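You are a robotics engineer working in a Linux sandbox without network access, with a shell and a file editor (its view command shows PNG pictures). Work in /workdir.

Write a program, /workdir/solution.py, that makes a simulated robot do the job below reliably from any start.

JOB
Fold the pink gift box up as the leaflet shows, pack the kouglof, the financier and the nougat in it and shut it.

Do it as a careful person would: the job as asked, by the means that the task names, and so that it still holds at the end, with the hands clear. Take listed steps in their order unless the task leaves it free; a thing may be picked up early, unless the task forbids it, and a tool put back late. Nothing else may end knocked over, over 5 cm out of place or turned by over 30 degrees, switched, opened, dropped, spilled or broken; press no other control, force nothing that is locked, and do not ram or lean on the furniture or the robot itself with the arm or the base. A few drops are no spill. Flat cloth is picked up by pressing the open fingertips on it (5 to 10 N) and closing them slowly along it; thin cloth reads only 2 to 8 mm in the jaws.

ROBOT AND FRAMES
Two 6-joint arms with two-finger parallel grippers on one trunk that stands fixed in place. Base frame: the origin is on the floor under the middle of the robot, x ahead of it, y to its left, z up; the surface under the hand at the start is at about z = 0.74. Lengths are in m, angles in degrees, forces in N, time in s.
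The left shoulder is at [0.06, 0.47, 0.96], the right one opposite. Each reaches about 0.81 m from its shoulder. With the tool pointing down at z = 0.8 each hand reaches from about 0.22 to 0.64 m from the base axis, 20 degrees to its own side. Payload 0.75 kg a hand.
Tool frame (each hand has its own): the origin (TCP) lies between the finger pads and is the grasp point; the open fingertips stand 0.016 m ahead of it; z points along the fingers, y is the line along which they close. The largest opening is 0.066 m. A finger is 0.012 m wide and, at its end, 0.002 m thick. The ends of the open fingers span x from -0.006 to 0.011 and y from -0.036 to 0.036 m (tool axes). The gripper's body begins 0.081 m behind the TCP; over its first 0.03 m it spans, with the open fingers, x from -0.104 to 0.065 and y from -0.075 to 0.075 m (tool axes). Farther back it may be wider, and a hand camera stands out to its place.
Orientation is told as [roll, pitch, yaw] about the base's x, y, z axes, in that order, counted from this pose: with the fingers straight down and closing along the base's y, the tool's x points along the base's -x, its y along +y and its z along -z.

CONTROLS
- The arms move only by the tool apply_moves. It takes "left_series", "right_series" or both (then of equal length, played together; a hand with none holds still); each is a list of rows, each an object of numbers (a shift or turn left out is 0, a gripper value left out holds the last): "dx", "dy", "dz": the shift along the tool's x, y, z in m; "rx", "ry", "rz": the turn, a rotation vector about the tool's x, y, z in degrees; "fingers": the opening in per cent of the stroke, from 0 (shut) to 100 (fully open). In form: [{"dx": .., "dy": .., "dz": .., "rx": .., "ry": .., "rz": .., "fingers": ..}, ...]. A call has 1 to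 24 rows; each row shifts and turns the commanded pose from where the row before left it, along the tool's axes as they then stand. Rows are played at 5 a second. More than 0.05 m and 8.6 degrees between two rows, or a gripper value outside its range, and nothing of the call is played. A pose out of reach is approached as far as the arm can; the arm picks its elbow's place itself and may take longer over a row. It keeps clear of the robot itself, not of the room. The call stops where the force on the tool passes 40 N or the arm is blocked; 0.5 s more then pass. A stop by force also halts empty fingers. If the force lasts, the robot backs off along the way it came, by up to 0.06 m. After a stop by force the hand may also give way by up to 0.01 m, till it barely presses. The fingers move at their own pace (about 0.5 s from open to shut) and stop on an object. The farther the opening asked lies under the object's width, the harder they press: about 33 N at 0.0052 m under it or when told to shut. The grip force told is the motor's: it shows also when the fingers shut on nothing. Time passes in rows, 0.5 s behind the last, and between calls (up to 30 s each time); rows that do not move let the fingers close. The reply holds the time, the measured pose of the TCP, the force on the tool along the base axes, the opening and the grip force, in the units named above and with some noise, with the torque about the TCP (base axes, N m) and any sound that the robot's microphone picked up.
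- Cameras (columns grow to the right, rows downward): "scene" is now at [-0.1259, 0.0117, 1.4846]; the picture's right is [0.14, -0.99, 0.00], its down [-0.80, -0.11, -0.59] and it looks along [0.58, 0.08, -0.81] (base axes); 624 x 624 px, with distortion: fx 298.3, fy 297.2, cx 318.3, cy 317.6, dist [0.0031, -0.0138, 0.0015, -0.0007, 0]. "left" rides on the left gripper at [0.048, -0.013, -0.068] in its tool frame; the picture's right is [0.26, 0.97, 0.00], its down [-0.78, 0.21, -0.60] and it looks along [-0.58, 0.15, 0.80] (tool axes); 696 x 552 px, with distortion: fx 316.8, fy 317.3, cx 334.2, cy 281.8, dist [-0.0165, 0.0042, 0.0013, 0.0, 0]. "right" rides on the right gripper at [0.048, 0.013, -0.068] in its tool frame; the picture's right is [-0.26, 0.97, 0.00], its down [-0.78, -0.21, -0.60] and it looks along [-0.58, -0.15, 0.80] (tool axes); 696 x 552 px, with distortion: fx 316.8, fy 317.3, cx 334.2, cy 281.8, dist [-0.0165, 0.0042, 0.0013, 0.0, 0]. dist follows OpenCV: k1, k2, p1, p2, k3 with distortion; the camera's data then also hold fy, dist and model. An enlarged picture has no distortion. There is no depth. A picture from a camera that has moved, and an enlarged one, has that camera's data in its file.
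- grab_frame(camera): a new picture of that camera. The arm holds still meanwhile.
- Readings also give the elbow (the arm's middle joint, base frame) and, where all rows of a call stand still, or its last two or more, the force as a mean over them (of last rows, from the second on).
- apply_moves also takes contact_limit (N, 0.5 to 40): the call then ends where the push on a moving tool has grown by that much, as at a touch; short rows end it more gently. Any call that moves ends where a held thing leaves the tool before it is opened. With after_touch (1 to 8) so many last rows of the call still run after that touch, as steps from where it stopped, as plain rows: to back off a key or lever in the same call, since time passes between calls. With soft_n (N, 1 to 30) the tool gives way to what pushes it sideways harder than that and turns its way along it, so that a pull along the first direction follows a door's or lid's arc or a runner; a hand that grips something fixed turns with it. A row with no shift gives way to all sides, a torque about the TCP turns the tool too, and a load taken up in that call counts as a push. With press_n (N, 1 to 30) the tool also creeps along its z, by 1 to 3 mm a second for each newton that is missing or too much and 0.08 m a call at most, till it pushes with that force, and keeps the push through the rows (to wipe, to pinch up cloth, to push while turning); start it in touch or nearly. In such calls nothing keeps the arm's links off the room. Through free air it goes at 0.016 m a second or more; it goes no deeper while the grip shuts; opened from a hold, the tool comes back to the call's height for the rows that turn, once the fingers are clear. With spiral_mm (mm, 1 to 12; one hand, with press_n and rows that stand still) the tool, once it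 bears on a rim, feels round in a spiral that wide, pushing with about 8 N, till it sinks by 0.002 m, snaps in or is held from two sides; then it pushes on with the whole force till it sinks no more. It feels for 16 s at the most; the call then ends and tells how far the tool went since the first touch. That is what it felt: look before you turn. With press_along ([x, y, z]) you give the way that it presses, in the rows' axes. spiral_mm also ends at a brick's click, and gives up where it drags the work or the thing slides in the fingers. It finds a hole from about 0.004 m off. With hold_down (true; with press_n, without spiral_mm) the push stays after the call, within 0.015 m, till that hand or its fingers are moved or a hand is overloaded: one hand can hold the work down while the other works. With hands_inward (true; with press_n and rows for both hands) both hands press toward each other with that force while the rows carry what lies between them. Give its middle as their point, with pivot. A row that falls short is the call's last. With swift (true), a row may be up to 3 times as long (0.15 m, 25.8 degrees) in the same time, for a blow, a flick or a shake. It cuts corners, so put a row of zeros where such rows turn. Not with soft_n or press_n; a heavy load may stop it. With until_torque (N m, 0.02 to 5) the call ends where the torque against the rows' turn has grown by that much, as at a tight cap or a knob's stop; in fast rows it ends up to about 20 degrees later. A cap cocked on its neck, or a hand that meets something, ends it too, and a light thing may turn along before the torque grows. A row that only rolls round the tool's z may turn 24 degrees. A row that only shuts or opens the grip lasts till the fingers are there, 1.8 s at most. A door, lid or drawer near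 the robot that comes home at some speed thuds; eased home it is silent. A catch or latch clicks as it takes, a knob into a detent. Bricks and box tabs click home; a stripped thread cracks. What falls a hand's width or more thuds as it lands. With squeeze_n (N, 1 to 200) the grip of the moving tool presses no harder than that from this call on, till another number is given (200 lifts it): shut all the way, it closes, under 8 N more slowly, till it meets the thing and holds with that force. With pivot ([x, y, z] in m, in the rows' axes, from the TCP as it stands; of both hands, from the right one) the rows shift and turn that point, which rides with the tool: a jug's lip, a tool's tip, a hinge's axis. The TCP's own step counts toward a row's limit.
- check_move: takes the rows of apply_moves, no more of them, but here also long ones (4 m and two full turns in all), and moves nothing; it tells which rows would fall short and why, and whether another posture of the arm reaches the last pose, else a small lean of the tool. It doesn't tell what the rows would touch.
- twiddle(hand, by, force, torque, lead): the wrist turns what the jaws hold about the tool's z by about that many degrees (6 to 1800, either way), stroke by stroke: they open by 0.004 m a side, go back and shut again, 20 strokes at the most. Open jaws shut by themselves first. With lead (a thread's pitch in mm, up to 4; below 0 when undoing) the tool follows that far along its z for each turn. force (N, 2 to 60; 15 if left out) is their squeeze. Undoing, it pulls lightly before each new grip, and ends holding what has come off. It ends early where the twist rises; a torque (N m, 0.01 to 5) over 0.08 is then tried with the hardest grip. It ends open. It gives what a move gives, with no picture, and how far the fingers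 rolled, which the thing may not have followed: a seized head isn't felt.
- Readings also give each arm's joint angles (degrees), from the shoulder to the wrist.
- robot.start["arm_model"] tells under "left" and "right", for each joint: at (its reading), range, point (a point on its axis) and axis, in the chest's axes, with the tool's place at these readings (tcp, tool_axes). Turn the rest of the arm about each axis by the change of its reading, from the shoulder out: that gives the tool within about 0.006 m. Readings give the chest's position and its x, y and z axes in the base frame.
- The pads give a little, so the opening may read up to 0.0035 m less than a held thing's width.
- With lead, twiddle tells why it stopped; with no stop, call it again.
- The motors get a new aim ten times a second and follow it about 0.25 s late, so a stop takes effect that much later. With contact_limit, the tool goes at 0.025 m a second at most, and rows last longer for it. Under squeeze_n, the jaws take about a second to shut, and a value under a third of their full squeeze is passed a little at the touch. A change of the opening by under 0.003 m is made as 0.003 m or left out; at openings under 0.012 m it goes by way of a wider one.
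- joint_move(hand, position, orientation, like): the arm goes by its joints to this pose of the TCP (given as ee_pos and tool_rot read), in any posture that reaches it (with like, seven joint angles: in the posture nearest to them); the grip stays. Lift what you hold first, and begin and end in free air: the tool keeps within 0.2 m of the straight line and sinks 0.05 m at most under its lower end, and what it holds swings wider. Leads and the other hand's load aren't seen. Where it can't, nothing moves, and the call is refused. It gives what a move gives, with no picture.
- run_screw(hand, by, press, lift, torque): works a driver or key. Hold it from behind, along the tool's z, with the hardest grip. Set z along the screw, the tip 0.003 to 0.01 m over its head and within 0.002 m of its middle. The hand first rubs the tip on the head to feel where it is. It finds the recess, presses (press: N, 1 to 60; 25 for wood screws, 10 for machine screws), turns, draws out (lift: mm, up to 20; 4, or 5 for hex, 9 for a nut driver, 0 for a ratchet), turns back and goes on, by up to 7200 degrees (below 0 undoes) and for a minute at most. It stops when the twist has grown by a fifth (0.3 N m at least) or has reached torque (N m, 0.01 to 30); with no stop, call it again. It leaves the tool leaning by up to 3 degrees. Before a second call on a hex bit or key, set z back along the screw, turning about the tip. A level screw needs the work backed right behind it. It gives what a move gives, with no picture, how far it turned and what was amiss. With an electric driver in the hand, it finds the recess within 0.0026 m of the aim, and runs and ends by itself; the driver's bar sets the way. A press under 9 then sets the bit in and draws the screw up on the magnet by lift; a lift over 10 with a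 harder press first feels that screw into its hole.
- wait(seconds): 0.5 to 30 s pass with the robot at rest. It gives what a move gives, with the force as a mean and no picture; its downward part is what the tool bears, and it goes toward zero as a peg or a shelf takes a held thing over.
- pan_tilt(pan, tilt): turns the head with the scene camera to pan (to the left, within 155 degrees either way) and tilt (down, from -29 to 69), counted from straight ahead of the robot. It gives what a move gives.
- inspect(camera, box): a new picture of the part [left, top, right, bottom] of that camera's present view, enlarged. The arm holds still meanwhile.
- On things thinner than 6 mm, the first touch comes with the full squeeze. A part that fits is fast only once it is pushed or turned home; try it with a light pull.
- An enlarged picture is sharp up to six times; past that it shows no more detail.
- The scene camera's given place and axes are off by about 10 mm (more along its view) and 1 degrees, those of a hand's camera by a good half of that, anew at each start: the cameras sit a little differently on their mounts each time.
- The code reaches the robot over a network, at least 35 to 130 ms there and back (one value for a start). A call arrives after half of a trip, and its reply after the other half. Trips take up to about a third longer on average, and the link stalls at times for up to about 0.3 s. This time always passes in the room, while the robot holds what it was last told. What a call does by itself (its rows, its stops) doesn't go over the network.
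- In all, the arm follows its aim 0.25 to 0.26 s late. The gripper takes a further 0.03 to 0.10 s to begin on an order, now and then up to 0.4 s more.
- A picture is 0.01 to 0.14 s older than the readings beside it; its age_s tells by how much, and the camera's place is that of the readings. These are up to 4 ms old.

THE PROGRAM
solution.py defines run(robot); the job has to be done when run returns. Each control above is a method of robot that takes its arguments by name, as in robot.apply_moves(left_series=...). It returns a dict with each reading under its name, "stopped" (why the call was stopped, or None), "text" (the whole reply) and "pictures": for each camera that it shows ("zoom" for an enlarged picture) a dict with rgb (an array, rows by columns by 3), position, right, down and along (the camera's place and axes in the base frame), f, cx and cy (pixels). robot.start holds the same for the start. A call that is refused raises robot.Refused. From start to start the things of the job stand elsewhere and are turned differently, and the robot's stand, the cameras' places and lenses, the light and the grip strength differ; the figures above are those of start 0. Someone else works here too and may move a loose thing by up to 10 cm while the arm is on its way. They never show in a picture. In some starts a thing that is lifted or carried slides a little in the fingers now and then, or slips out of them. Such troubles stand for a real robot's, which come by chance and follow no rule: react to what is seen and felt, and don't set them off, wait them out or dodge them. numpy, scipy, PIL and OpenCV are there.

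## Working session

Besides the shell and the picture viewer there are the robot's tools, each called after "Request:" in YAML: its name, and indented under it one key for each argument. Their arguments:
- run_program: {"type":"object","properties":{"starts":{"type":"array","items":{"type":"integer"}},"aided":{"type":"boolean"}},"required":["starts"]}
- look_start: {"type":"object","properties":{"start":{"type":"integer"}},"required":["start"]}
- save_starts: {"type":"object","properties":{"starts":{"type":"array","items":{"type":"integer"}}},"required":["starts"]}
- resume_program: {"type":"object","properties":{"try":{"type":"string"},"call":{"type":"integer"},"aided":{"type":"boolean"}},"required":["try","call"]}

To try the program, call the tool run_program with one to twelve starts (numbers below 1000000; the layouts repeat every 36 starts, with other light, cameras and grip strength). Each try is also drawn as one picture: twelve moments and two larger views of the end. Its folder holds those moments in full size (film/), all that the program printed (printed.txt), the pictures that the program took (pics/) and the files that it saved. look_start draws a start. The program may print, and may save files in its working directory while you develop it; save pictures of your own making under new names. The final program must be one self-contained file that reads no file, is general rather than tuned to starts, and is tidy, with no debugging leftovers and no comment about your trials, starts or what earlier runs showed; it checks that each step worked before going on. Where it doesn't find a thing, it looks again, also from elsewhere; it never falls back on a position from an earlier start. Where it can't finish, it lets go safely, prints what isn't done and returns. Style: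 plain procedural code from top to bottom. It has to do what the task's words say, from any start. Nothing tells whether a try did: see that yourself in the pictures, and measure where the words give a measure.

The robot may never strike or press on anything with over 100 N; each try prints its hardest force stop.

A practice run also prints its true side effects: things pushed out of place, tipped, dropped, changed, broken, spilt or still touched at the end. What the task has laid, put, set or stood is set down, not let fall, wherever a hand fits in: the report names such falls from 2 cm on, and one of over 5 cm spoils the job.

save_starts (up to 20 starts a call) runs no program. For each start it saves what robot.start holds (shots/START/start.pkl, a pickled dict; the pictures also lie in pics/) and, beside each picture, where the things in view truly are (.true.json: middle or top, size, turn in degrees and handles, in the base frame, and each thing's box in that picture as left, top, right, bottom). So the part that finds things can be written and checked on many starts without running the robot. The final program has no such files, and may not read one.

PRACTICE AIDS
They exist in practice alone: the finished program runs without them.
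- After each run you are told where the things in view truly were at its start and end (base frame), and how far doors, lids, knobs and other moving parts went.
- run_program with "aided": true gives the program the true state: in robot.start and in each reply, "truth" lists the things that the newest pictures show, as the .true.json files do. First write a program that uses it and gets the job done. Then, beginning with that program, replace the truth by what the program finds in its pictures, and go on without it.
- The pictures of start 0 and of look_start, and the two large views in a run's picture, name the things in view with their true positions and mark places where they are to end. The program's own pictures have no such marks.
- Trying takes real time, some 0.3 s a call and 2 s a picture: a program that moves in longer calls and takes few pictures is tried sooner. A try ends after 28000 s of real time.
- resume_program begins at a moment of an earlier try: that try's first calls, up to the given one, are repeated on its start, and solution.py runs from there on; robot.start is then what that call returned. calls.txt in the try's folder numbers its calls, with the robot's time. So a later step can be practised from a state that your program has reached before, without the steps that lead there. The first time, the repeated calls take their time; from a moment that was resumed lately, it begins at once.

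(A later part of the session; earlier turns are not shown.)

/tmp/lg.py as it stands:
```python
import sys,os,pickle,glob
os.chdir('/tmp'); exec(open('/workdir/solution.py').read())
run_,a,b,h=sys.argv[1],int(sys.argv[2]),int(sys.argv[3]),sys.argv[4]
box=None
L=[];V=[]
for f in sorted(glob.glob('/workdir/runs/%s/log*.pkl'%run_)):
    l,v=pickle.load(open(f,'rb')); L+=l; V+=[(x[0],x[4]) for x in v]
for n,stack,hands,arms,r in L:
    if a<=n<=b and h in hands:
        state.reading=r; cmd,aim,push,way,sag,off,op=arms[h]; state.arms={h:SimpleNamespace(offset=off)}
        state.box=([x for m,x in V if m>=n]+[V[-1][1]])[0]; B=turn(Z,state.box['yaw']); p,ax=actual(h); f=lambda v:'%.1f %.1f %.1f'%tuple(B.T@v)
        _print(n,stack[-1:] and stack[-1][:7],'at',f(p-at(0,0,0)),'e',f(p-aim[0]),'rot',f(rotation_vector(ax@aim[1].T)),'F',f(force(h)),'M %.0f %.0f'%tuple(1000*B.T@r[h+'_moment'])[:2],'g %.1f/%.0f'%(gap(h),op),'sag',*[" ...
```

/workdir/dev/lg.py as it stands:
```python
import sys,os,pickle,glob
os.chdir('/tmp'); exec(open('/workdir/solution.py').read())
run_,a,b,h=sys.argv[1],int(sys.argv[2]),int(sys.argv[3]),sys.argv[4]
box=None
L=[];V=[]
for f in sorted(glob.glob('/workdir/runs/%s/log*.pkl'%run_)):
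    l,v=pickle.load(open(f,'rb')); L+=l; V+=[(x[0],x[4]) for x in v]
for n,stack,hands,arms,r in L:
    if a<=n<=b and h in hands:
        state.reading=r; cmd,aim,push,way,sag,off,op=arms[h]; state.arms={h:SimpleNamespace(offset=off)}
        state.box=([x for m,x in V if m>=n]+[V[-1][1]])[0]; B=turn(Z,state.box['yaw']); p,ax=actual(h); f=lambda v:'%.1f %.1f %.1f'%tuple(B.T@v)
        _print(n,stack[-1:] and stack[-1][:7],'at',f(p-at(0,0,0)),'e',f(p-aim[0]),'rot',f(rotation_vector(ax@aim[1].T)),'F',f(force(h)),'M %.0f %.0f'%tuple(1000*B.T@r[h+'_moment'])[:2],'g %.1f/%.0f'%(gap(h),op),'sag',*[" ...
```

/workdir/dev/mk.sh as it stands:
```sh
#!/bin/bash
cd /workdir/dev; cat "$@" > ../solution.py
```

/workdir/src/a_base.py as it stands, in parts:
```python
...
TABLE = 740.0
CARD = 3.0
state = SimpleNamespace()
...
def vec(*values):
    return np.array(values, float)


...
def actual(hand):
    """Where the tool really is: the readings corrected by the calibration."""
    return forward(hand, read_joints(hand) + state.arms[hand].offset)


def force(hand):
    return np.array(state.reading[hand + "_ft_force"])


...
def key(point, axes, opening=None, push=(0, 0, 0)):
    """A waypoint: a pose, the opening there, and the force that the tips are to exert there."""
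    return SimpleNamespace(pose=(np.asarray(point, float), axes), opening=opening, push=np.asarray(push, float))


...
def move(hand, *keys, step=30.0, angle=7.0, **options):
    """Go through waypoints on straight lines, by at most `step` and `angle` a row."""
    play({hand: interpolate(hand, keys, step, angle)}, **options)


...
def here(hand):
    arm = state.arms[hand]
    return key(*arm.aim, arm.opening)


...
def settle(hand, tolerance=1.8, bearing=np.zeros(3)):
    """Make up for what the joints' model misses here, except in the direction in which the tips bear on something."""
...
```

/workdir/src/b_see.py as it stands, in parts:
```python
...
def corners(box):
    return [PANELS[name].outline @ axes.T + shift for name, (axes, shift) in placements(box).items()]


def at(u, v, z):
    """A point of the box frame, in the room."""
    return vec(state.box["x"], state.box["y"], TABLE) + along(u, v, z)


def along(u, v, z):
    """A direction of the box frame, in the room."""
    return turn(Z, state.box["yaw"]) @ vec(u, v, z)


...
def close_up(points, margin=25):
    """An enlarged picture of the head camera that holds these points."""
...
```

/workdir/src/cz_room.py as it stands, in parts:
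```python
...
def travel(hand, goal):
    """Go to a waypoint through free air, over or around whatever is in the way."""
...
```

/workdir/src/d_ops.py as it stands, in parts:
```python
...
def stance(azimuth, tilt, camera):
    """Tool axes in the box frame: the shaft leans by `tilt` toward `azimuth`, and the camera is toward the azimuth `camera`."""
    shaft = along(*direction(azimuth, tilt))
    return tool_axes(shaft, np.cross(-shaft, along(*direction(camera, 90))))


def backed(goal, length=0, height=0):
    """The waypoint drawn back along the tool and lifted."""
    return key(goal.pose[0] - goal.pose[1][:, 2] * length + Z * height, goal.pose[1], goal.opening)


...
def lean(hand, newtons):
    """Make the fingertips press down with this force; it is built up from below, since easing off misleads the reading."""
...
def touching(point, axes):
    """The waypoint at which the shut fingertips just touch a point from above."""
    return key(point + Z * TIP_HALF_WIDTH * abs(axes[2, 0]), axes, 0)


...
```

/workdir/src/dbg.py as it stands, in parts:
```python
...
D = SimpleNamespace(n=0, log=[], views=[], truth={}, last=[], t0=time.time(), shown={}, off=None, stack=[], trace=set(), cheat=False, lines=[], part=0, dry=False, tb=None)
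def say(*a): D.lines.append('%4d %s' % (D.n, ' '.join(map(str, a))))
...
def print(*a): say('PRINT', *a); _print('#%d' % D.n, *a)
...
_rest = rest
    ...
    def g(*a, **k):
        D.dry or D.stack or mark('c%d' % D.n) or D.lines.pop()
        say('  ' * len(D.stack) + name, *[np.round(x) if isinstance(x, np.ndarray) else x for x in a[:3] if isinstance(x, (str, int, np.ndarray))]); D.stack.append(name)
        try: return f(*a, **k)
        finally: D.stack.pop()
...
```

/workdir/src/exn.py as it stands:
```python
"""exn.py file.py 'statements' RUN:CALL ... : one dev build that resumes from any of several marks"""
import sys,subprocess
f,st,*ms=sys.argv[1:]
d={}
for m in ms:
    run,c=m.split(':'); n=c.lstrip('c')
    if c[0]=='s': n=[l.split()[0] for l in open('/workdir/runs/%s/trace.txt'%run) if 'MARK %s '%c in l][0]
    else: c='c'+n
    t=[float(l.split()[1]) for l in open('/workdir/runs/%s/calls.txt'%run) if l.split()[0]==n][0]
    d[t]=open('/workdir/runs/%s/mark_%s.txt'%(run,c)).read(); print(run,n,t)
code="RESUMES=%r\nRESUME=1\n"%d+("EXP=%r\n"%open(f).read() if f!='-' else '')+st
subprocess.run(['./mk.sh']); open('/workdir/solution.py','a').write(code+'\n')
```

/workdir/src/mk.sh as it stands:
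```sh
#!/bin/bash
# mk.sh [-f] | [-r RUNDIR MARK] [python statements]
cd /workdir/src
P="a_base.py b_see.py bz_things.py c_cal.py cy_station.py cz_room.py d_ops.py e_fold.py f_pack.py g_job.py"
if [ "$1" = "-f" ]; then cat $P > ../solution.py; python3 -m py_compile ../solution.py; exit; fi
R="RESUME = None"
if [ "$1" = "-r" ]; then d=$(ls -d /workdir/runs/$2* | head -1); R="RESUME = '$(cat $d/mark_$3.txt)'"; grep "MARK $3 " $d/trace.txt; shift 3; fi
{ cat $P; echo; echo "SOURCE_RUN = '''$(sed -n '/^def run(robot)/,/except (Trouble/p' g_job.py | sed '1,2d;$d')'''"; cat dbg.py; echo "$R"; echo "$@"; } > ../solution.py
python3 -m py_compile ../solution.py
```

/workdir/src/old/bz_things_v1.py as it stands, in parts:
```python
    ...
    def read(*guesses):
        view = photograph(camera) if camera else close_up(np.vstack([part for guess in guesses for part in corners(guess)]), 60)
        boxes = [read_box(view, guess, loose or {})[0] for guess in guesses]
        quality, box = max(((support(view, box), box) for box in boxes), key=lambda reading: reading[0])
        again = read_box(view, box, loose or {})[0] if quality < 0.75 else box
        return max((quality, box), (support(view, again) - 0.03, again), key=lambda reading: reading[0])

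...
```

View /workdir/runs/099_start17/film.png

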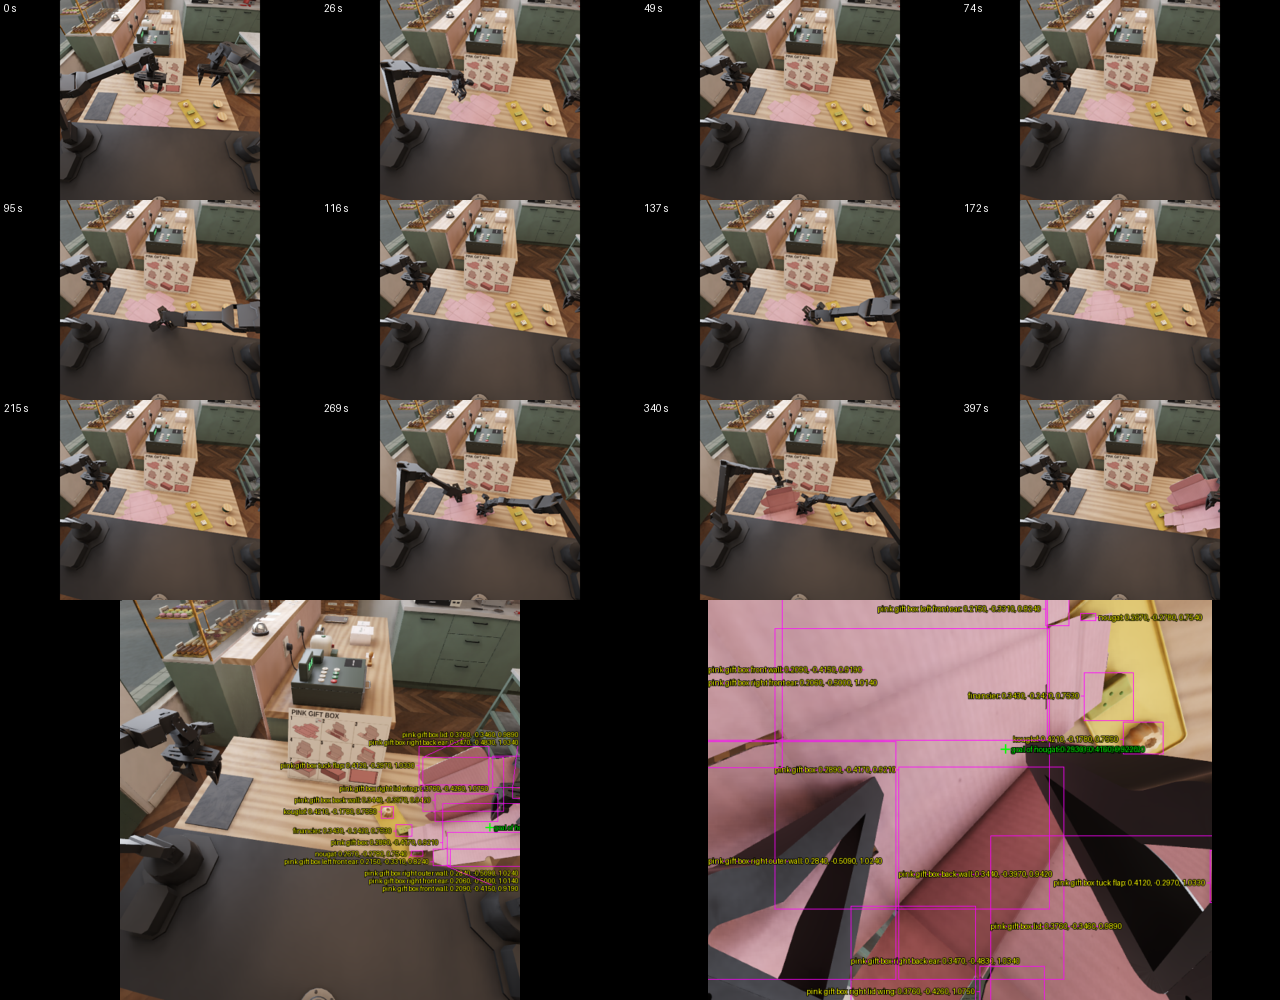

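```bash
cd /workdir/src; python3 /tmp/lg.py 099_start17 148 154 right; python3 /tmp/lg.py 099_start17 200 204 right; python3 /tmp/lg.py 099_start17 210 216 right; cp ../solution.py /tmp/dev_solution.py; cat > ../solution.py <<'EOF'
import cv2, numpy as np
def run(robot):
    def shot(tag):
        r = robot.grab_frame(camera="right"); a = r["pictures"]["right"]["rgb"]
        s = robot.inspect(camera="scene", box=[230, 230, 450, 450]); b = s["pictures"]["zoom"]["rgb"]
        t = [x for x in s.get("truth", []) if x["name"] == "pink gift box"]
        print(tag, r["right_ee_pos"], r["right_ft_force"], t and (t[0]["centre"], t[0]["tilt"]))
        return np.hstack([cv2.resize(a, (580, 460)), cv2.resize(b, (460, 460))])
    ims = [shot("a")]
    robot.apply_moves(right_series=[{"dz": -0.005, "dy": 0}] * 3)
    ims.append(shot("b"))
    cv2.imwrite("x.png", np.vstack(ims)[..., ::-1])
EOF
```

```text
148 [] at 85.4 -20.3 3.8 e 0.4 -0.7 -0.1 rot 0.2 0.0 0.2 F -4.5 7.0 22.9 M -243 254 g 0.0/0 sag 0.0 0.0 0.0 0.0 0.0 0.0
149 [] at 85.5 -20.4 3.8 e 0.5 -0.8 0.4 rot -0.0 0.1 -0.2 F -5.5 7.8 21.8 M -190 361 g 0.0/0 sag 0.0 0.0 0.0 0.0 0.0 0.0
150 [] at 85.5 -20.3 3.7 e 0.5 -0.7 1.0 rot -0.0 0.1 -0.3 F -2.2 3.4 22.7 M -203 267 g 0.0/0 sag 0.0 0.0 0.0 0.0 0.0 0.0
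151 [] at 85.4 -20.2 3.8 e 0.4 -0.6 1.5 rot -0.0 0.1 -0.3 F -2.2 2.4 23.6 M -185 281 g 0.0/0 sag 0.0 0.0 0.0 0.0 0.0 0.0
152 [] at 85.4 -20.3 3.7 e 0.4 -0.7 1.9 rot -0.0 -0.0 -0.2 F -1.1 -0.5 21.5 M -127 286 g 0.0/0 sag 0.0 0.0 0.0 0.0 0.0 0.0
153 [] at 85.4 -20.3 3.7 e 0.4 -0.7 2.5 rot 0.2 0.0 0.3 F 1.2 0.3 23.2 M -175 209 g 0.0/0 sag 0.0 0.0 0.0 0.0 0.0 0.0
154 [] at 85.4 -20.2 3.7 e 0.4 -0.6 3.0 rot 0.3 0.1 0.3 F 2.1 -2.7 25.6 M -198 187 g 0.0/0 sag 0.0 0.0 0.0 0.0 0.0 0.0
200 withdra at 82.4 -13.8 30.5 e -2.4 5.2 12.8 rot 1.7 0.7 0.1 F -3.0 5.0 -2.7 M 27 31 g 0.0/0 sag 0.0 0.0 0.0 0.0 0.0 0.0
201 withdra at 122.3 -29.7 95.8 e -2.9 0.4 13.3 rot 1.9 0.9 0.3 F -2.1 3.4 -1.6 M 40 -32 g 0.0/0 sag 0.0 0.0 0.0 0.0 0.0 0.0
211 [] at 85.5 -21.1 11.8 e 0.4 -1.4 0.8 rot -0.2 -0.2 -0.0 F 2.9 -6.0 1.3 M -18 -36 g 0.0/0 sag 0.0 0.0 0.0 0.0 0.0 0.0
212 [] at 85.1 -20.8 3.4 e 0.0 -1.1 0.4 rot -0.1 -0.2 0.2 F 3.1 -4.1 2.2 M -13 -49 g 0.0/0 sag 0.0 0.0 0.0 0.0 0.0 0.0
213 [] at 84.6 -19.9 3.3 e -0.5 -0.2 0.3 rot 0.4 -0.1 0.1 F -3.1 5.3 14.6 M -82 174 g 0.0/0 sag 0.0 0.0 0.0 0.0 0.0 0.0
214 [] at 84.5 -19.9 3.4 e -0.6 -0.2 0.4 rot 0.4 -0.1 0.1 F -2.3 2.0 22.9 M -119 281 g 0.0/0 sag 0.0 0.0 0.0 0.0 0.0 0.0
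215 [] at 84.6 -20.0 3.4 e -0.5 -0.3 0.7 rot 0.4 -0.1 0.0 F -2.7 4.4 23.2 M -147 361 g 0.0/0 sag 0.0 0.0 0.0 0.0 0.0 0.0
216 [] at 84.5 -20.0 3.4 e -0.5 -0.3 1.1 rot 0.3 -0.1 0.0 F -1.7 0.4 24.5 M -80 384 g 0.0/0 sag 0.0 0.0 0.0 0.0 0.0 0.0
```

Request:
resume_program:
  try: "099_start17"
  call: 229
  aided: true

```text
start 17: the program crashed; ended at 366 s after 2 calls; force stops 1, the hardest at 40 N; side effects: wj parcel is still touched; picture: runs/100_start17/film.png
truly, at the start (base frame, m): pink gift box middle [0.264, 0.135, 0.741], turned -117.0 degrees; kouglof middle [0.421, -0.178, 0.755], turned 116.0 degrees; pink gift box inside top [0.267, 0.134, 0.743], turned -117.0 degrees; financier middle [0.349, -0.213, 0.753], turned 116.0 degrees; nougat middle [0.277, -0.248, 0.754], turned 116.0 degrees; pink gift box back wall middle [0.336, 0.098, 0.741], turned to -0.0 degrees (shut 90.0, open 0.0); gold cake dish middle [0.349, -0.213, 0.744], turned 116.0 degrees; pink gift box right back ear middle [0.276, -0.014, 0.741], turned to 0.0 degrees (shut 90.0, open 0.0); pink gift box right outer wall middle [0.201, 0.013, 0.741], turned to -0.0 degrees (shut 90.0, open 0.0); pink gift box lid middle [0.406, 0.062, 0.741], turned to -0.0 degrees (shut 90.0, open 0.0); pink gift box right wall top middle [0.186, -0.016, 0.741], turned to -0.0 degrees (shut 90.0, open 0.0); pink gift box front wall middle [0.192, 0.172, 0.741], turned to 0.0 degrees (shut 90.0, open 0.0); pink gift box right lid wing middle [0.352, -0.043, 0.741], turned to 0.0 degrees (shut 90.0, open 0.0); pink gift box left back ear middle [0.393, 0.212, 0.741], turned to 0.0 degrees (shut 90.0, open 0.0); pink gift box left outer wall middle [0.327, 0.258, 0.741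], turned to -0.0 degrees (shut 90.0, open 0.0); pink gift box tuck flap middle [0.472, 0.028, 0.741], turned to -0.0 degrees (shut 90.0, open 0.0)
truly, at the end (base frame, m): pink gift box middle [0.273, 0.194, 0.75], turned -64.0 degrees; kouglof middle [0.421, -0.178, 0.755], turned 116.0 degrees; pink gift box inside top [0.277, 0.195, 0.751], turned -64.0 degrees; financier middle [0.349, -0.213, 0.753], turned 116.0 degrees; nougat middle [0.277, -0.248, 0.754], turned 116.0 degrees; pink gift box right outer wall middle [0.332, 0.07, 0.758], turned to 0.0 degrees (shut 90.0, open 0.0); pink gift box tuck flap middle [0.379, 0.255, 0.913], turned to 17.8 degrees (shut 90.0, open 0.0); pink gift box right front ear middle [0.257, 0.045, 0.759], turned to 0.4 degrees (shut 90.0, open 0.0); pink gift box right wall top middle [0.346, 0.041, 0.76], turned to 0.3 degrees (shut 90.0, open 0.0); pink gift box right back ear middle [0.383, 0.108, 0.783], turned to -19.3 degrees (shut 90.0, open 0.0); pink gift box lid middle [0.348, 0.236, 0.848], turned to -28.6 degrees (shut 90.0, open 0.0); pink gift box right inner wall middle [0.36, 0.012, 0.762], turned to -0.0 degrees (shut 90.0, open 0.0); pink gift box front wall middle [0.201, 0.159, 0.751], turned to 1.3 degrees (shut 90.0, open 0.0); pink gift box back wall middle [0.322, 0.219, 0.778], turned to 84.3 degrees (shut 90.0, open 0.0); pink gift box right lid wing middle [0.403, 0.132, 0.852], turned to -14.4 degrees (shut 90.0, open 0.0); pink gift box left lid wing middle [0.297, 0.342, 0.841], turned to 0.0 degrees (shut 90.0, open 0.0)
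truly, parts that move: pink gift box back wall turns from 90 (shut) to 0 (open) degrees: -0 at the start, -0 to 149.6 on the way, 84.3 at the end; pink gift box right back ear turns from 90 (shut) to 0 (open) degrees: 0 at the start, -39.4 to 0.1 on the way, -19.3 at the end; pink gift box right outer wall turns from 90 (shut) to 0 (open) degrees: -0 at the start, -0 to 0.9 on the way, 0 at the end; pink gift box lid turns from 90 (shut) to 0 (open) degrees: -0 at the start, -59.8 to 14.3 on the way, -28.6 at the end; pink gift box right wall top turns from 90 (shut) to 0 (open) degrees: -0 at the start, -0 to 0.4 on the way, 0.3 at the end; pink gift box front wall turns from 90 (shut) to 0 (open) degrees: 0 at the start, 0 to 3.3 on the way, 1.3 at the end; pink gift box right lid wing turns from 90 (shut) to 0 (open) degrees: 0 at the start, -29.5 to 0.1 on the way, -14.4 at the end; pink gift box left back ear turns from 90 (shut) to 0 (open) degrees: 0 at the start, -39.4 to 0.1 on the way, -19.3 at the end
Traceback (most recent call last):
  File "solution.py", line 9, in run
    ims = [shot("a")]
           ~~~~^^^^^
  File "solution.py", line 7, in shot
    print(tag, r["right_ee_pos"], r["right_ft_force"], t and (t[0]["centre"], t[0]["tilt"]))
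               ~^^^^^^^^^^^^^^^^
KeyError: 'right_ee_pos'
```

```bash
cd /workdir/runs/100_start17; ls pics; python3 - <<'EOF'
import cv2,glob,numpy as np
f=sorted(glob.glob('pics/*right*.png')); g=sorted(glob.glob('pics/*zoom*.png'))
a=cv2.imread(f[-1]); b=cv2.imread(g[-1]); print(a.shape,b.shape)
cv2.imwrite('/tmp/m.png',np.hstack([cv2.resize(a[200:480,140:480],(680,560)),cv2.resize(b,(560,560))]))
EOF
```

```text
268_right.json
268_right.png
269_zoom.json
269_zoom.png
(552, 696, 3) (624, 624, 3)
```

View /tmp/m.png

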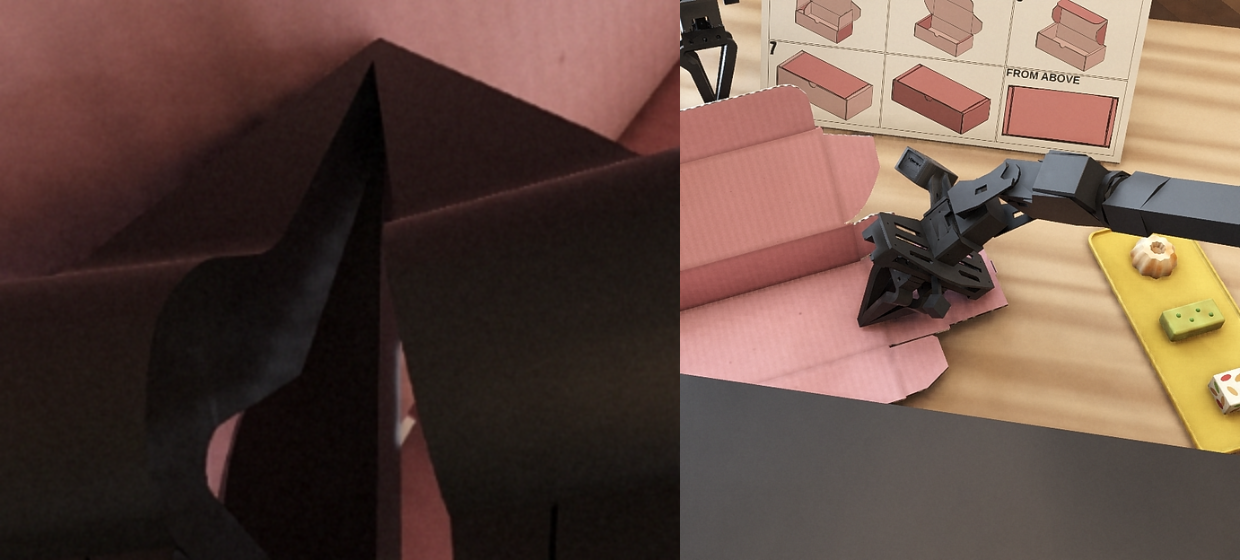

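```bash
cd /workdir/src; cat > /tmp/x.py <<'EOF'
def lifted():
    close_up(np.vstack(corners(state.box)), 40); t=[x for x in D.last if x['name']=='pink gift box'][0]
    return t['centre'][2]>0.7425 or t['tilt']>1
h='right'; a=state.arms[h]
move(h, backed(here(h),0,14), step=7); say('first', lifted())
for tilt,u,v in ((46,85,-20),(30,70,-25),(14,50,-5)):
  t=touching(at(u,v,CARD), stance(-15,tilt,-90))
  for n in (26,30,34):
    try:
        move(h, backed(t,0,8)); settle(h); a.idle=force(h)[2]; move(h,t,step=4); z0=actual(h)[0][2]; lean(h,n); _rest(3); z1=actual(h)[0][2]; f=force(h)[2]
        for d in (1,-1,1,-1): move(h,key(a.aim[0],a.aim[1],0,vec(0,0,a.push[2])+along(0,6*d,0)))
        z2=actual(h)[0][2]
    except Trouble as e: say('stop'); z1=z2=actual(h)[0][2]; f=40
    move(h, backed(here(h),0,16), step=7); s=lifted(); say(tilt,n,'F %.0f dz %.1f %.1f'%(f,z1-z0,z2-z0),s)
    if s: break
  if s: break
EOF
python3 exn.py /tmp/x.py "QUIET=1500" 099_start17:217
```

```text
099_start17 217 333.0
```

Request:
resume_program:
  try: "099_start17"
  call: 217
  aided: true

```text
start 17: the program ran to its end; ended at 392 s after 49 calls; force stops 2, the hardest at 40 N; side effects: wj parcel is still touched; wj parcel front is still touched; picture: runs/101_start17/film.png
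truly, at the start (base frame, m): pink gift box middle [0.264, 0.135, 0.741], turned -117.0 degrees; kouglof middle [0.421, -0.178, 0.755], turned 116.0 degrees; pink gift box inside top [0.267, 0.134, 0.743], turned -117.0 degrees; financier middle [0.349, -0.213, 0.753], turned 116.0 degrees; nougat middle [0.277, -0.248, 0.754], turned 116.0 degrees; pink gift box back wall middle [0.336, 0.098, 0.741], turned to -0.0 degrees (shut 90.0, open 0.0); gold cake dish middle [0.349, -0.213, 0.744], turned 116.0 degrees; pink gift box right back ear middle [0.276, -0.014, 0.741], turned to 0.0 degrees (shut 90.0, open 0.0); pink gift box right outer wall middle [0.201, 0.013, 0.741], turned to -0.0 degrees (shut 90.0, open 0.0); pink gift box lid middle [0.406, 0.062, 0.741], turned to -0.0 degrees (shut 90.0, open 0.0); pink gift box right wall top middle [0.186, -0.016, 0.741], turned to -0.0 degrees (shut 90.0, open 0.0); pink gift box front wall middle [0.192, 0.172, 0.741], turned to 0.0 degrees (shut 90.0, open 0.0); pink gift box right lid wing middle [0.352, -0.043, 0.741], turned to 0.0 degrees (shut 90.0, open 0.0); pink gift box left back ear middle [0.393, 0.212, 0.741], turned to 0.0 degrees (shut 90.0, open 0.0); pink gift box left outer wall middle [0.327, 0.258, 0.741], turned to -0.0 degrees (shut 90.0, open 0.0); pink gift box tuck flap middle [0.472, 0.028, 0.741], turned to -0.0 degrees (shut 90.0, open 0.0)
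truly, at the end (base frame, m): pink gift box middle [0.267, 0.186, 0.751], turned -64.0 degrees; kouglof middle [0.421, -0.178, 0.755], turned 116.0 degrees; pink gift box inside top [0.271, 0.188, 0.751], turned -64.0 degrees; financier middle [0.349, -0.213, 0.753], turned 116.0 degrees; nougat middle [0.277, -0.248, 0.754], turned 116.0 degrees; pink gift box right outer wall middle [0.327, 0.062, 0.751], turned to 0.2 degrees (shut 90.0, open 0.0); pink gift box right front ear middle [0.252, 0.038, 0.765], turned to 0.4 degrees (shut 90.0, open 0.0); pink gift box right wall top middle [0.341, 0.033, 0.751], turned to 0.3 degrees (shut 90.0, open 0.0); pink gift box right back ear middle [0.388, 0.103, 0.759], turned to 0.1 degrees (shut 90.0, open 0.0); pink gift box right inner wall middle [0.355, 0.005, 0.751], turned to -0.0 degrees (shut 90.0, open 0.0); pink gift box front wall middle [0.196, 0.152, 0.765], turned to 1.0 degrees (shut 90.0, open 0.0); pink gift box back wall middle [0.333, 0.218, 0.76], turned to 48.8 degrees (shut 90.0, open 0.0); pink gift box right lid wing middle [0.44, 0.138, 0.81], turned to 0.1 degrees (shut 90.0, open 0.0); pink gift box lid middle [0.389, 0.245, 0.809], turned to -0.1 degrees (shut 90.0, open 0.0); pink gift box left lid wing middle [0.338, 0.351, 0.81], turned to 0.0 degrees (shut 90.0, open 0.0); pink gift box left front ear middle [0.142, 0.267, 0.765], turned to 0.0 degrees (shut 90.0, open 0.0)
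truly, parts that move: pink gift box back wall turns from 90 (shut) to 0 (open) degrees: -0 at the start, -0 to 100.6 on the way, 48.8 at the end; pink gift box right back ear turns from 90 (shut) to 0 (open) degrees: 0 at the start, -0.1 to 0.1 on the way, 0.1 at the end; pink gift box right outer wall turns from 90 (shut) to 0 (open) degrees: -0 at the start, -0 to 0.9 on the way, 0.2 at the end; pink gift box lid turns from 90 (shut) to 0 (open) degrees: -0 at the start, -0.3 to 14.3 on the way, -0.1 at the end; pink gift box right wall top turns from 90 (shut) to 0 (open) degrees: -0 at the start, -0 to 0.4 on the way, 0.3 at the end; pink gift box front wall turns from 90 (shut) to 0 (open) degrees: 0 at the start, 0 to 3.3 on the way, 1 at the end; pink gift box right lid wing turns from 90 (shut) to 0 (open) degrees: 0 at the start, 0 to 0.1 on the way, 0.1 at the end; pink gift box left back ear turns from 90 (shut) to 0 (open) degrees: 0 at the start, 0 to 0.1 on the way, 0.1 at the end
first False
    STOP stopped in row 3 (right hand): the force on the tool passed its limit at 40 N (the readings are from after the stop); the commanded pose is now the measured one
stop
46 26 F 40 dz -3.3 -3.3 False
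46 30 F 28 dz -0.7 -0.5 False
46 34 F 32 dz -1.1 -1.0 True
```

```bash
cd /workdir/src; cat > /tmp/x.py <<'EOF'
def lifted():
    close_up(np.vstack(corners(state.box)), 40); t=[x for x in D.last if x['name']=='pink gift box'][0]
    return t['centre'][2]>0.7425 or t['tilt']>1
h='right'; a=state.arms[h]
move(h, backed(here(h),0,14), step=7)
for az,tilt,cam,n in ((-15,46,-105,30),(-15,46,-105,36),(0,46,-90,36),(-15,30,-105,36),(0,20,180,36),(-15,46,-105,38),(-25,14,180,30),(-25,14,180,36),(-15,30,-90,30),(-15,30,-90,36),(-15,46,-90,30),(-15,46,-90,36)):
    t=touching(at(70 if tilt>25 else 60,-20,CARD), stance(az,tilt,cam))
    try:
        travel(h, backed(t,0,30)); move(h, backed(t,0,8)); settle(h); a.idle=force(h)[2]; move(h,t,step=4); lean(h,10); z0=actual(h)[0][2]
        for i in range(25):
            if force(h)[2]>n-1: break
            move(h,key(a.aim[0],a.aim[1],0,a.push-Z*2.5))
        _rest(3); z1=actual(h)[0][2]; f=force(h)[2]
    except Trouble as e: say('stop',str(e)[:30]); z1=actual(h)[0][2]; f=40
    move(h, backed(here(h),0,16), step=7); s=lifted(); say(az,tilt,cam,n,'F %.0f idle %.0f z %.1f dz %.1f'%(f,a.idle,z0-TABLE,z1-z0),s)
    if s: break
D.lines=[l for l in D.lines if 'STOP' not in l and 'plan' not in l]
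EOF
python3 exn.py /tmp/x.py "QUIET=1500" 099_start17:217
```

```text
099_start17 217 333.0
```

Request:
resume_program:
  try: "099_start17"
  call: 217
  aided: true

```text
start 17: the program ran to its end; ended at 356 s after 20 calls; force stops 0; side effects: wj parcel is still touched; wj parcel right inner is still touched; picture: runs/102_start17/film.png
truly, at the start (base frame, m): pink gift box middle [0.264, 0.135, 0.741], turned -117.0 degrees; kouglof middle [0.421, -0.178, 0.755], turned 116.0 degrees; pink gift box inside top [0.267, 0.134, 0.743], turned -117.0 degrees; financier middle [0.349, -0.213, 0.753], turned 116.0 degrees; nougat middle [0.277, -0.248, 0.754], turned 116.0 degrees; pink gift box back wall middle [0.336, 0.098, 0.741], turned to -0.0 degrees (shut 90.0, open 0.0); gold cake dish middle [0.349, -0.213, 0.744], turned 116.0 degrees; pink gift box right back ear middle [0.276, -0.014, 0.741], turned to 0.0 degrees (shut 90.0, open 0.0); pink gift box right outer wall middle [0.201, 0.013, 0.741], turned to -0.0 degrees (shut 90.0, open 0.0); pink gift box lid middle [0.406, 0.062, 0.741], turned to -0.0 degrees (shut 90.0, open 0.0); pink gift box right wall top middle [0.186, -0.016, 0.741], turned to -0.0 degrees (shut 90.0, open 0.0); pink gift box front wall middle [0.192, 0.172, 0.741], turned to 0.0 degrees (shut 90.0, open 0.0); pink gift box right lid wing middle [0.352, -0.043, 0.741], turned to 0.0 degrees (shut 90.0, open 0.0); pink gift box left back ear middle [0.393, 0.212, 0.741], turned to 0.0 degrees (shut 90.0, open 0.0); pink gift box left outer wall middle [0.327, 0.258, 0.741], turned to -0.0 degrees (shut 90.0, open 0.0); pink gift box tuck flap middle [0.472, 0.028, 0.741], turned to -0.0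 degrees (shut 90.0, open 0.0)
truly, at the end (base frame, m): pink gift box middle [0.273, 0.193, 0.752], turned -65.0 degrees; kouglof middle [0.421, -0.178, 0.755], turned 116.0 degrees; pink gift box inside top [0.276, 0.195, 0.753], turned -65.0 degrees; financier middle [0.349, -0.213, 0.753], turned 116.0 degrees; nougat middle [0.277, -0.248, 0.754], turned 116.0 degrees; pink gift box right outer wall middle [0.331, 0.069, 0.761], turned to -0.7 degrees (shut 90.0, open 0.0); pink gift box right front ear middle [0.255, 0.045, 0.764], turned to 0.4 degrees (shut 90.0, open 0.0); pink gift box right wall top middle [0.345, 0.04, 0.763], turned to 0.3 degrees (shut 90.0, open 0.0); pink gift box right back ear middle [0.389, 0.109, 0.779], turned to 0.1 degrees (shut 90.0, open 0.0); pink gift box front wall middle [0.2, 0.159, 0.756], turned to 1.3 degrees (shut 90.0, open 0.0); pink gift box right inner wall middle [0.358, 0.011, 0.765], turned to -0.0 degrees (shut 90.0, open 0.0); pink gift box back wall middle [0.336, 0.224, 0.772], turned to 51.1 degrees (shut 90.0, open 0.0); pink gift box right lid wing middle [0.431, 0.143, 0.839], turned to 0.1 degrees (shut 90.0, open 0.0); pink gift box lid middle [0.381, 0.25, 0.831], turned to -0.1 degrees (shut 90.0, open 0.0); pink gift box left lid wing middle [0.331, 0.357, 0.823], turned to 0.0 degrees (shut 90.0, open 0.0); pink gift box left outer wall middle [0.214, 0.317, 0.744], turned to 2.7 degrees (shut 90.0, open 0.0)
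truly, parts that move: pink gift box back wall turns from 90 (shut) to 0 (open) degrees: -0 at the start, -0 to 52.3 on the way, 51.1 at the end; pink gift box right back ear turns from 90 (shut) to 0 (open) degrees: 0 at the start, 0 to 0.1 on the way, 0.1 at the end; pink gift box right outer wall turns from 90 (shut) to 0 (open) degrees: -0 at the start, -0.7 to 0.8 on the way, -0.7 at the end; pink gift box lid turns from 90 (shut) to 0 (open) degrees: -0 at the start, -0.1 to -0 on the way, -0.1 at the end; pink gift box right wall top turns from 90 (shut) to 0 (open) degrees: -0 at the start, -0 to 0.3 on the way, 0.3 at the end; pink gift box front wall turns from 90 (shut) to 0 (open) degrees: 0 at the start, 0 to 1.3 on the way, 1.3 at the end; pink gift box right lid wing turns from 90 (shut) to 0 (open) degrees: 0 at the start, 0 to 0.1 on the way, 0.1 at the end; pink gift box left back ear turns from 90 (shut) to 0 (open) degrees: 0 at the start, 0 to 0 on the way, 0 at the end
-15 46 -105 30 F 30 idle 2 z 3.4 dz -0.5 True
```

```bash
cd /workdir/src; cat > /tmp/x.py <<'EOF'
def lifted():
    close_up(np.vstack(corners(state.box)), 40); t=[x for x in D.last if x['name']=='pink gift box'][0]
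    return t['centre'][2]>0.7425 or t['tilt']>1
h='right'; a=state.arms[h]
move(h, backed(here(h),0,14), step=7)
L=touching(at(-10,-20,CARD), stance(180,25,-90)); travel('left',backed(L,60,30))
def unstick(t):
    move(h,backed(t,0,1)); l=state.arms['left']; move('left',backed(L,0,8)); l.idle=force('left')[2]; move('left',L,step=4); lean('left',20)
    F=[]
    for z in (3,6,9,12,16): move(h,backed(t,0,z)); F.append(round(force(h)[2]))
    move('left',backed(L,0,14),backed(L,60,30)); return F,lifted()
for az,tilt,cam in ((-15,46,-105),(-15,46,-90),(-15,40,-90),(-15,30,-90),(-25,14,180),(0,20,180),(0,14,-90)):
  out=[]
  for n in (22,25,28,31,34,37):
    t=touching(at(75,-20,CARD), stance(az,tilt,cam))
    try:
        if n==22: travel(h, backed(t,0,30))
        move(h, backed(t,0,8)); settle(h); a.idle=force(h)[2]; move(h,t,step=4); lean(h,n-6)
        for i in range(25):
            if force(h)[2]>n-1: break
            move(h,key(a.aim[0],a.aim[1],0,a.push-Z*2))
        _rest(2); f=force(h)[2]
    except Trouble as e: f=40
    move(h, backed(here(h),0,16), step=7); s=lifted(); out.append('%.0f%s'%(f,'!'*s))
    if s:
        r=unstick(t); out.append(r); s=r[1]; break
  say(az,tilt,cam,*out)
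  if s: break
D.lines=[l for l in D.lines if 'STOP' not in l and 'plan' not in l]
EOF
python3 exn.py /tmp/x.py "QUIET=1500" 099_start17:217
```

```text
099_start17 217 333.0
```

Request:
resume_program:
  try: "099_start17"
  call: 217
  aided: true

```text
start 17: the program ran to its end; ended at 385 s after 48 calls; force stops 0; side effects: wj parcel is still touched; picture: runs/103_start17/film.png
truly, at the start (base frame, m): pink gift box middle [0.264, 0.135, 0.741], turned -117.0 degrees; kouglof middle [0.421, -0.178, 0.755], turned 116.0 degrees; pink gift box inside top [0.267, 0.134, 0.743], turned -117.0 degrees; financier middle [0.349, -0.213, 0.753], turned 116.0 degrees; nougat middle [0.277, -0.248, 0.754], turned 116.0 degrees; pink gift box back wall middle [0.336, 0.098, 0.741], turned to -0.0 degrees (shut 90.0, open 0.0); gold cake dish middle [0.349, -0.213, 0.744], turned 116.0 degrees; pink gift box right back ear middle [0.276, -0.014, 0.741], turned to 0.0 degrees (shut 90.0, open 0.0); pink gift box right outer wall middle [0.201, 0.013, 0.741], turned to -0.0 degrees (shut 90.0, open 0.0); pink gift box lid middle [0.406, 0.062, 0.741], turned to -0.0 degrees (shut 90.0, open 0.0); pink gift box right wall top middle [0.186, -0.016, 0.741], turned to -0.0 degrees (shut 90.0, open 0.0); pink gift box front wall middle [0.192, 0.172, 0.741], turned to 0.0 degrees (shut 90.0, open 0.0); pink gift box right lid wing middle [0.352, -0.043, 0.741], turned to 0.0 degrees (shut 90.0, open 0.0); pink gift box left back ear middle [0.393, 0.212, 0.741], turned to 0.0 degrees (shut 90.0, open 0.0); pink gift box left outer wall middle [0.327, 0.258, 0.741], turned to -0.0 degrees (shut 90.0, open 0.0); pink gift box tuck flap middle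 [0.472, 0.028, 0.741], turned to -0.0 degrees (shut 90.0, open 0.0)
truly, at the end (base frame, m): pink gift box middle [0.268, 0.191, 0.749], turned -66.0 degrees; kouglof middle [0.421, -0.178, 0.755], turned 116.0 degrees; pink gift box inside top [0.272, 0.193, 0.751], turned -66.0 degrees; financier middle [0.349, -0.213, 0.753], turned 116.0 degrees; nougat middle [0.277, -0.248, 0.754], turned 116.0 degrees; pink gift box right outer wall middle [0.325, 0.066, 0.755], turned to 0.0 degrees (shut 90.0, open 0.0); pink gift box right front ear middle [0.249, 0.043, 0.753], turned to 0.4 degrees (shut 90.0, open 0.0); pink gift box right wall top middle [0.338, 0.037, 0.757], turned to 0.3 degrees (shut 90.0, open 0.0); pink gift box right back ear middle [0.382, 0.104, 0.779], turned to 0.1 degrees (shut 90.0, open 0.0); pink gift box front wall middle [0.195, 0.158, 0.747], turned to 1.3 degrees (shut 90.0, open 0.0); pink gift box back wall middle [0.331, 0.221, 0.774], turned to 50.7 degrees (shut 90.0, open 0.0); pink gift box right inner wall middle [0.351, 0.008, 0.758], turned to -0.0 degrees (shut 90.0, open 0.0); pink gift box lid middle [0.373, 0.243, 0.837], turned to -0.1 degrees (shut 90.0, open 0.0); pink gift box left outer wall middle [0.212, 0.316, 0.744], turned to 1.7 degrees (shut 90.0, open 0.0); pink gift box left back ear middle [0.277, 0.336, 0.767], turned to 0.1 degrees (shut 90.0, open 0.0); pink gift box left lid wing middle [0.325, 0.351, 0.832], turned to 0.0 degrees (shut 90.0, open 0.0)
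truly, parts that move: pink gift box back wall turns from 90 (shut) to 0 (open) degrees: -0 at the start, -0 to 52.3 on the way, 50.7 at the end; pink gift box right back ear turns from 90 (shut) to 0 (open) degrees: 0 at the start, 0 to 0.1 on the way, 0.1 at the end; pink gift box right outer wall turns from 90 (shut) to 0 (open) degrees: -0 at the start, -0 to 0.8 on the way, 0 at the end; pink gift box lid turns from 90 (shut) to 0 (open) degrees: -0 at the start, -0.1 to -0 on the way, -0.1 at the end; pink gift box right wall top turns from 90 (shut) to 0 (open) degrees: -0 at the start, -0 to 0.3 on the way, 0.3 at the end; pink gift box front wall turns from 90 (shut) to 0 (open) degrees: 0 at the start, 0 to 1.3 on the way, 1.3 at the end; pink gift box right lid wing turns from 90 (shut) to 0 (open) degrees: 0 at the start, 0 to 0.1 on the way, 0.1 at the end; pink gift box left back ear turns from 90 (shut) to 0 (open) degrees: 0 at the start, 0 to 0.1 on the way, 0.1 at the end
-15 46 -105 23 27! ([-4, -6, -7, -9, -10], True)
```

```bash
cd /workdir/src; python3 - <<'EOF'
s=open('/tmp/x.py').read()
s=s.replace("at(-10,-20,CARD), stance(180,25,-90)","at(52,-20,CARD), stance(180,33,-90)").replace("lean('left',20)","lean('left',23)").replace("backed(L,60,30)","backed(L,110,30)")
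s=s.replace("((-15,46,-105),(-15,46,-90),(-15,40,-90),(-15,30,-90),(-25,14,180),(0,20,180),(0,14,-90))","((0,14,-90),(0,20,180),(-25,14,180),(-15,30,-90),(-15,40,-90),(-30,46,-90),(-15,46,-90),(0,46,-90))")
s=s.replace("(3,6,9,12,16)","(3,6,9,12,15,18)").replace("(22,25,28,31,34,37)","(24,28,31,34,37)").replace("n==22","n==24")
open('/tmp/x.py','w').write(s)
EOF
python3 exn.py /tmp/x.py "QUIET=1500" 099_start17:217
```

```text
099_start17 217 333.0
```

Request:
resume_program:
  try: "099_start17"
  call: 217
  aided: true

```text
start 17: the program ran to its end; ended at 913 s after 555 calls; force stops 4, the hardest at 43 N; side effects: wj parcel is still touched; wj parcel right dust is still touched; wj parcel right back ear is still touched; picture: runs/104_start17/film.png
truly, at the start (base frame, m): pink gift box middle [0.264, 0.135, 0.741], turned -117.0 degrees; kouglof middle [0.421, -0.178, 0.755], turned 116.0 degrees; pink gift box inside top [0.267, 0.134, 0.743], turned -117.0 degrees; financier middle [0.349, -0.213, 0.753], turned 116.0 degrees; nougat middle [0.277, -0.248, 0.754], turned 116.0 degrees; pink gift box back wall middle [0.336, 0.098, 0.741], turned to -0.0 degrees (shut 90.0, open 0.0); gold cake dish middle [0.349, -0.213, 0.744], turned 116.0 degrees; pink gift box right back ear middle [0.276, -0.014, 0.741], turned to 0.0 degrees (shut 90.0, open 0.0); pink gift box right outer wall middle [0.201, 0.013, 0.741], turned to -0.0 degrees (shut 90.0, open 0.0); pink gift box lid middle [0.406, 0.062, 0.741], turned to -0.0 degrees (shut 90.0, open 0.0); pink gift box right wall top middle [0.186, -0.016, 0.741], turned to -0.0 degrees (shut 90.0, open 0.0); pink gift box front wall middle [0.192, 0.172, 0.741], turned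 to 0.0 degrees (shut 90.0, open 0.0); pink gift box right lid wing middle [0.352, -0.043, 0.741], turned to 0.0 degrees (shut 90.0, open 0.0); pink gift box left back ear middle [0.393, 0.212, 0.741], turned to 0.0 degrees (shut 90.0, open 0.0); pink gift box left outer wall middle [0.327, 0.258, 0.741], turned to -0.0 degrees (shut 90.0, open 0.0); pink gift box tuck flap middle [0.472, 0.028, 0.741], turned to -0.0 degrees (shut 90.0, open 0.0)
truly, at the end (base frame, m): pink gift box middle [0.245, 0.104, 0.754], turned -65.0 degrees; kouglof middle [0.421, -0.178, 0.755], turned 116.0 degrees; pink gift box inside top [0.249, 0.106, 0.755], turned -65.0 degrees; financier middle [0.349, -0.213, 0.753], turned 116.0 degrees; nougat middle [0.277, -0.248, 0.754], turned 116.0 degrees; pink gift box back wall middle [0.314, 0.137, 0.768], turned to 33.0 degrees (shut 90.0, open 0.0); pink gift box lid middle [0.375, 0.166, 0.809], turned to -0.8 degrees (shut 90.0, open 0.0); pink gift box right back ear middle [0.368, 0.022, 0.768], turned to -2.8 degrees (shut 90.0, open 0.0); pink gift box left back ear middle [0.259, 0.252, 0.765], turned to 0.1 degrees (shut 90.0, open 0.0); pink gift box left lid wing middle [0.325, 0.273, 0.807], turned to 0.0 degrees (shut 90.0, open 0.0); pink gift box right outer wall middle [0.304, -0.02, 0.756], turned to 0.3 degrees (shut 90.0, open 0.0); pink gift box front wall middle [0.173, 0.07, 0.756], turned to 0.4 degrees (shut 90.0, open 0.0); pink gift box right lid wing middle [0.425, 0.06, 0.811], turned to 0.0 degrees (shut 90.0, open 0.0); pink gift box left outer wall middle [0.187, 0.229, 0.752], turned to 0.9 degrees (shut 90.0, open 0.0); pink gift box right wall top middle [0.318, -0.049, 0.757], turned to 0.3 degrees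 (shut 90.0, open 0.0); pink gift box left wall top middle [0.173, 0.258, 0.752], turned to -0.0 degrees (shut 90.0, open 0.0)
truly, parts that move: pink gift box back wall turns from 90 (shut) to 0 (open) degrees: -0 at the start, -0 to 52.3 on the way, 33 at the end; pink gift box right back ear turns from 90 (shut) to 0 (open) degrees: 0 at the start, -2.8 to 0.1 on the way, -2.8 at the end; pink gift box right outer wall turns from 90 (shut) to 0 (open) degrees: -0 at the start, -0 to 1.7 on the way, 0.3 at the end; pink gift box lid turns from 90 (shut) to 0 (open) degrees: -0 at the start, -0.8 to -0 on the way, -0.8 at the end; pink gift box right wall top turns from 90 (shut) to 0 (open) degrees: -0 at the start, -0 to 0.3 on the way, 0.3 at the end; pink gift box front wall turns from 90 (shut) to 0 (open) degrees: 0 at the start, 0 to 1.3 on the way, 0.4 at the end; pink gift box right lid wing turns from 90 (shut) to 0 (open) degrees: 0 at the start, 0 to 0.1 on the way, 0 at the end; pink gift box left back ear turns from 90 (shut) to 0 (open) degrees: 0 at the start, 0 to 0.1 on the way, 0.1 at the end
0 14 -90 40 40 40 40 40
0 20 180 26 30 30 34 40
-25 14 180 25 28 31 34 40
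-15 30 -90 23 28 31 34 40
-15 40 -90 25 30 30 36 40
-30 46 -90 23 25 30 35 40
-15 46 -90 25 25 33 34 36
0 46 -90 26 29! ([-4, -7, -10, -11, -11, -14], True)
```

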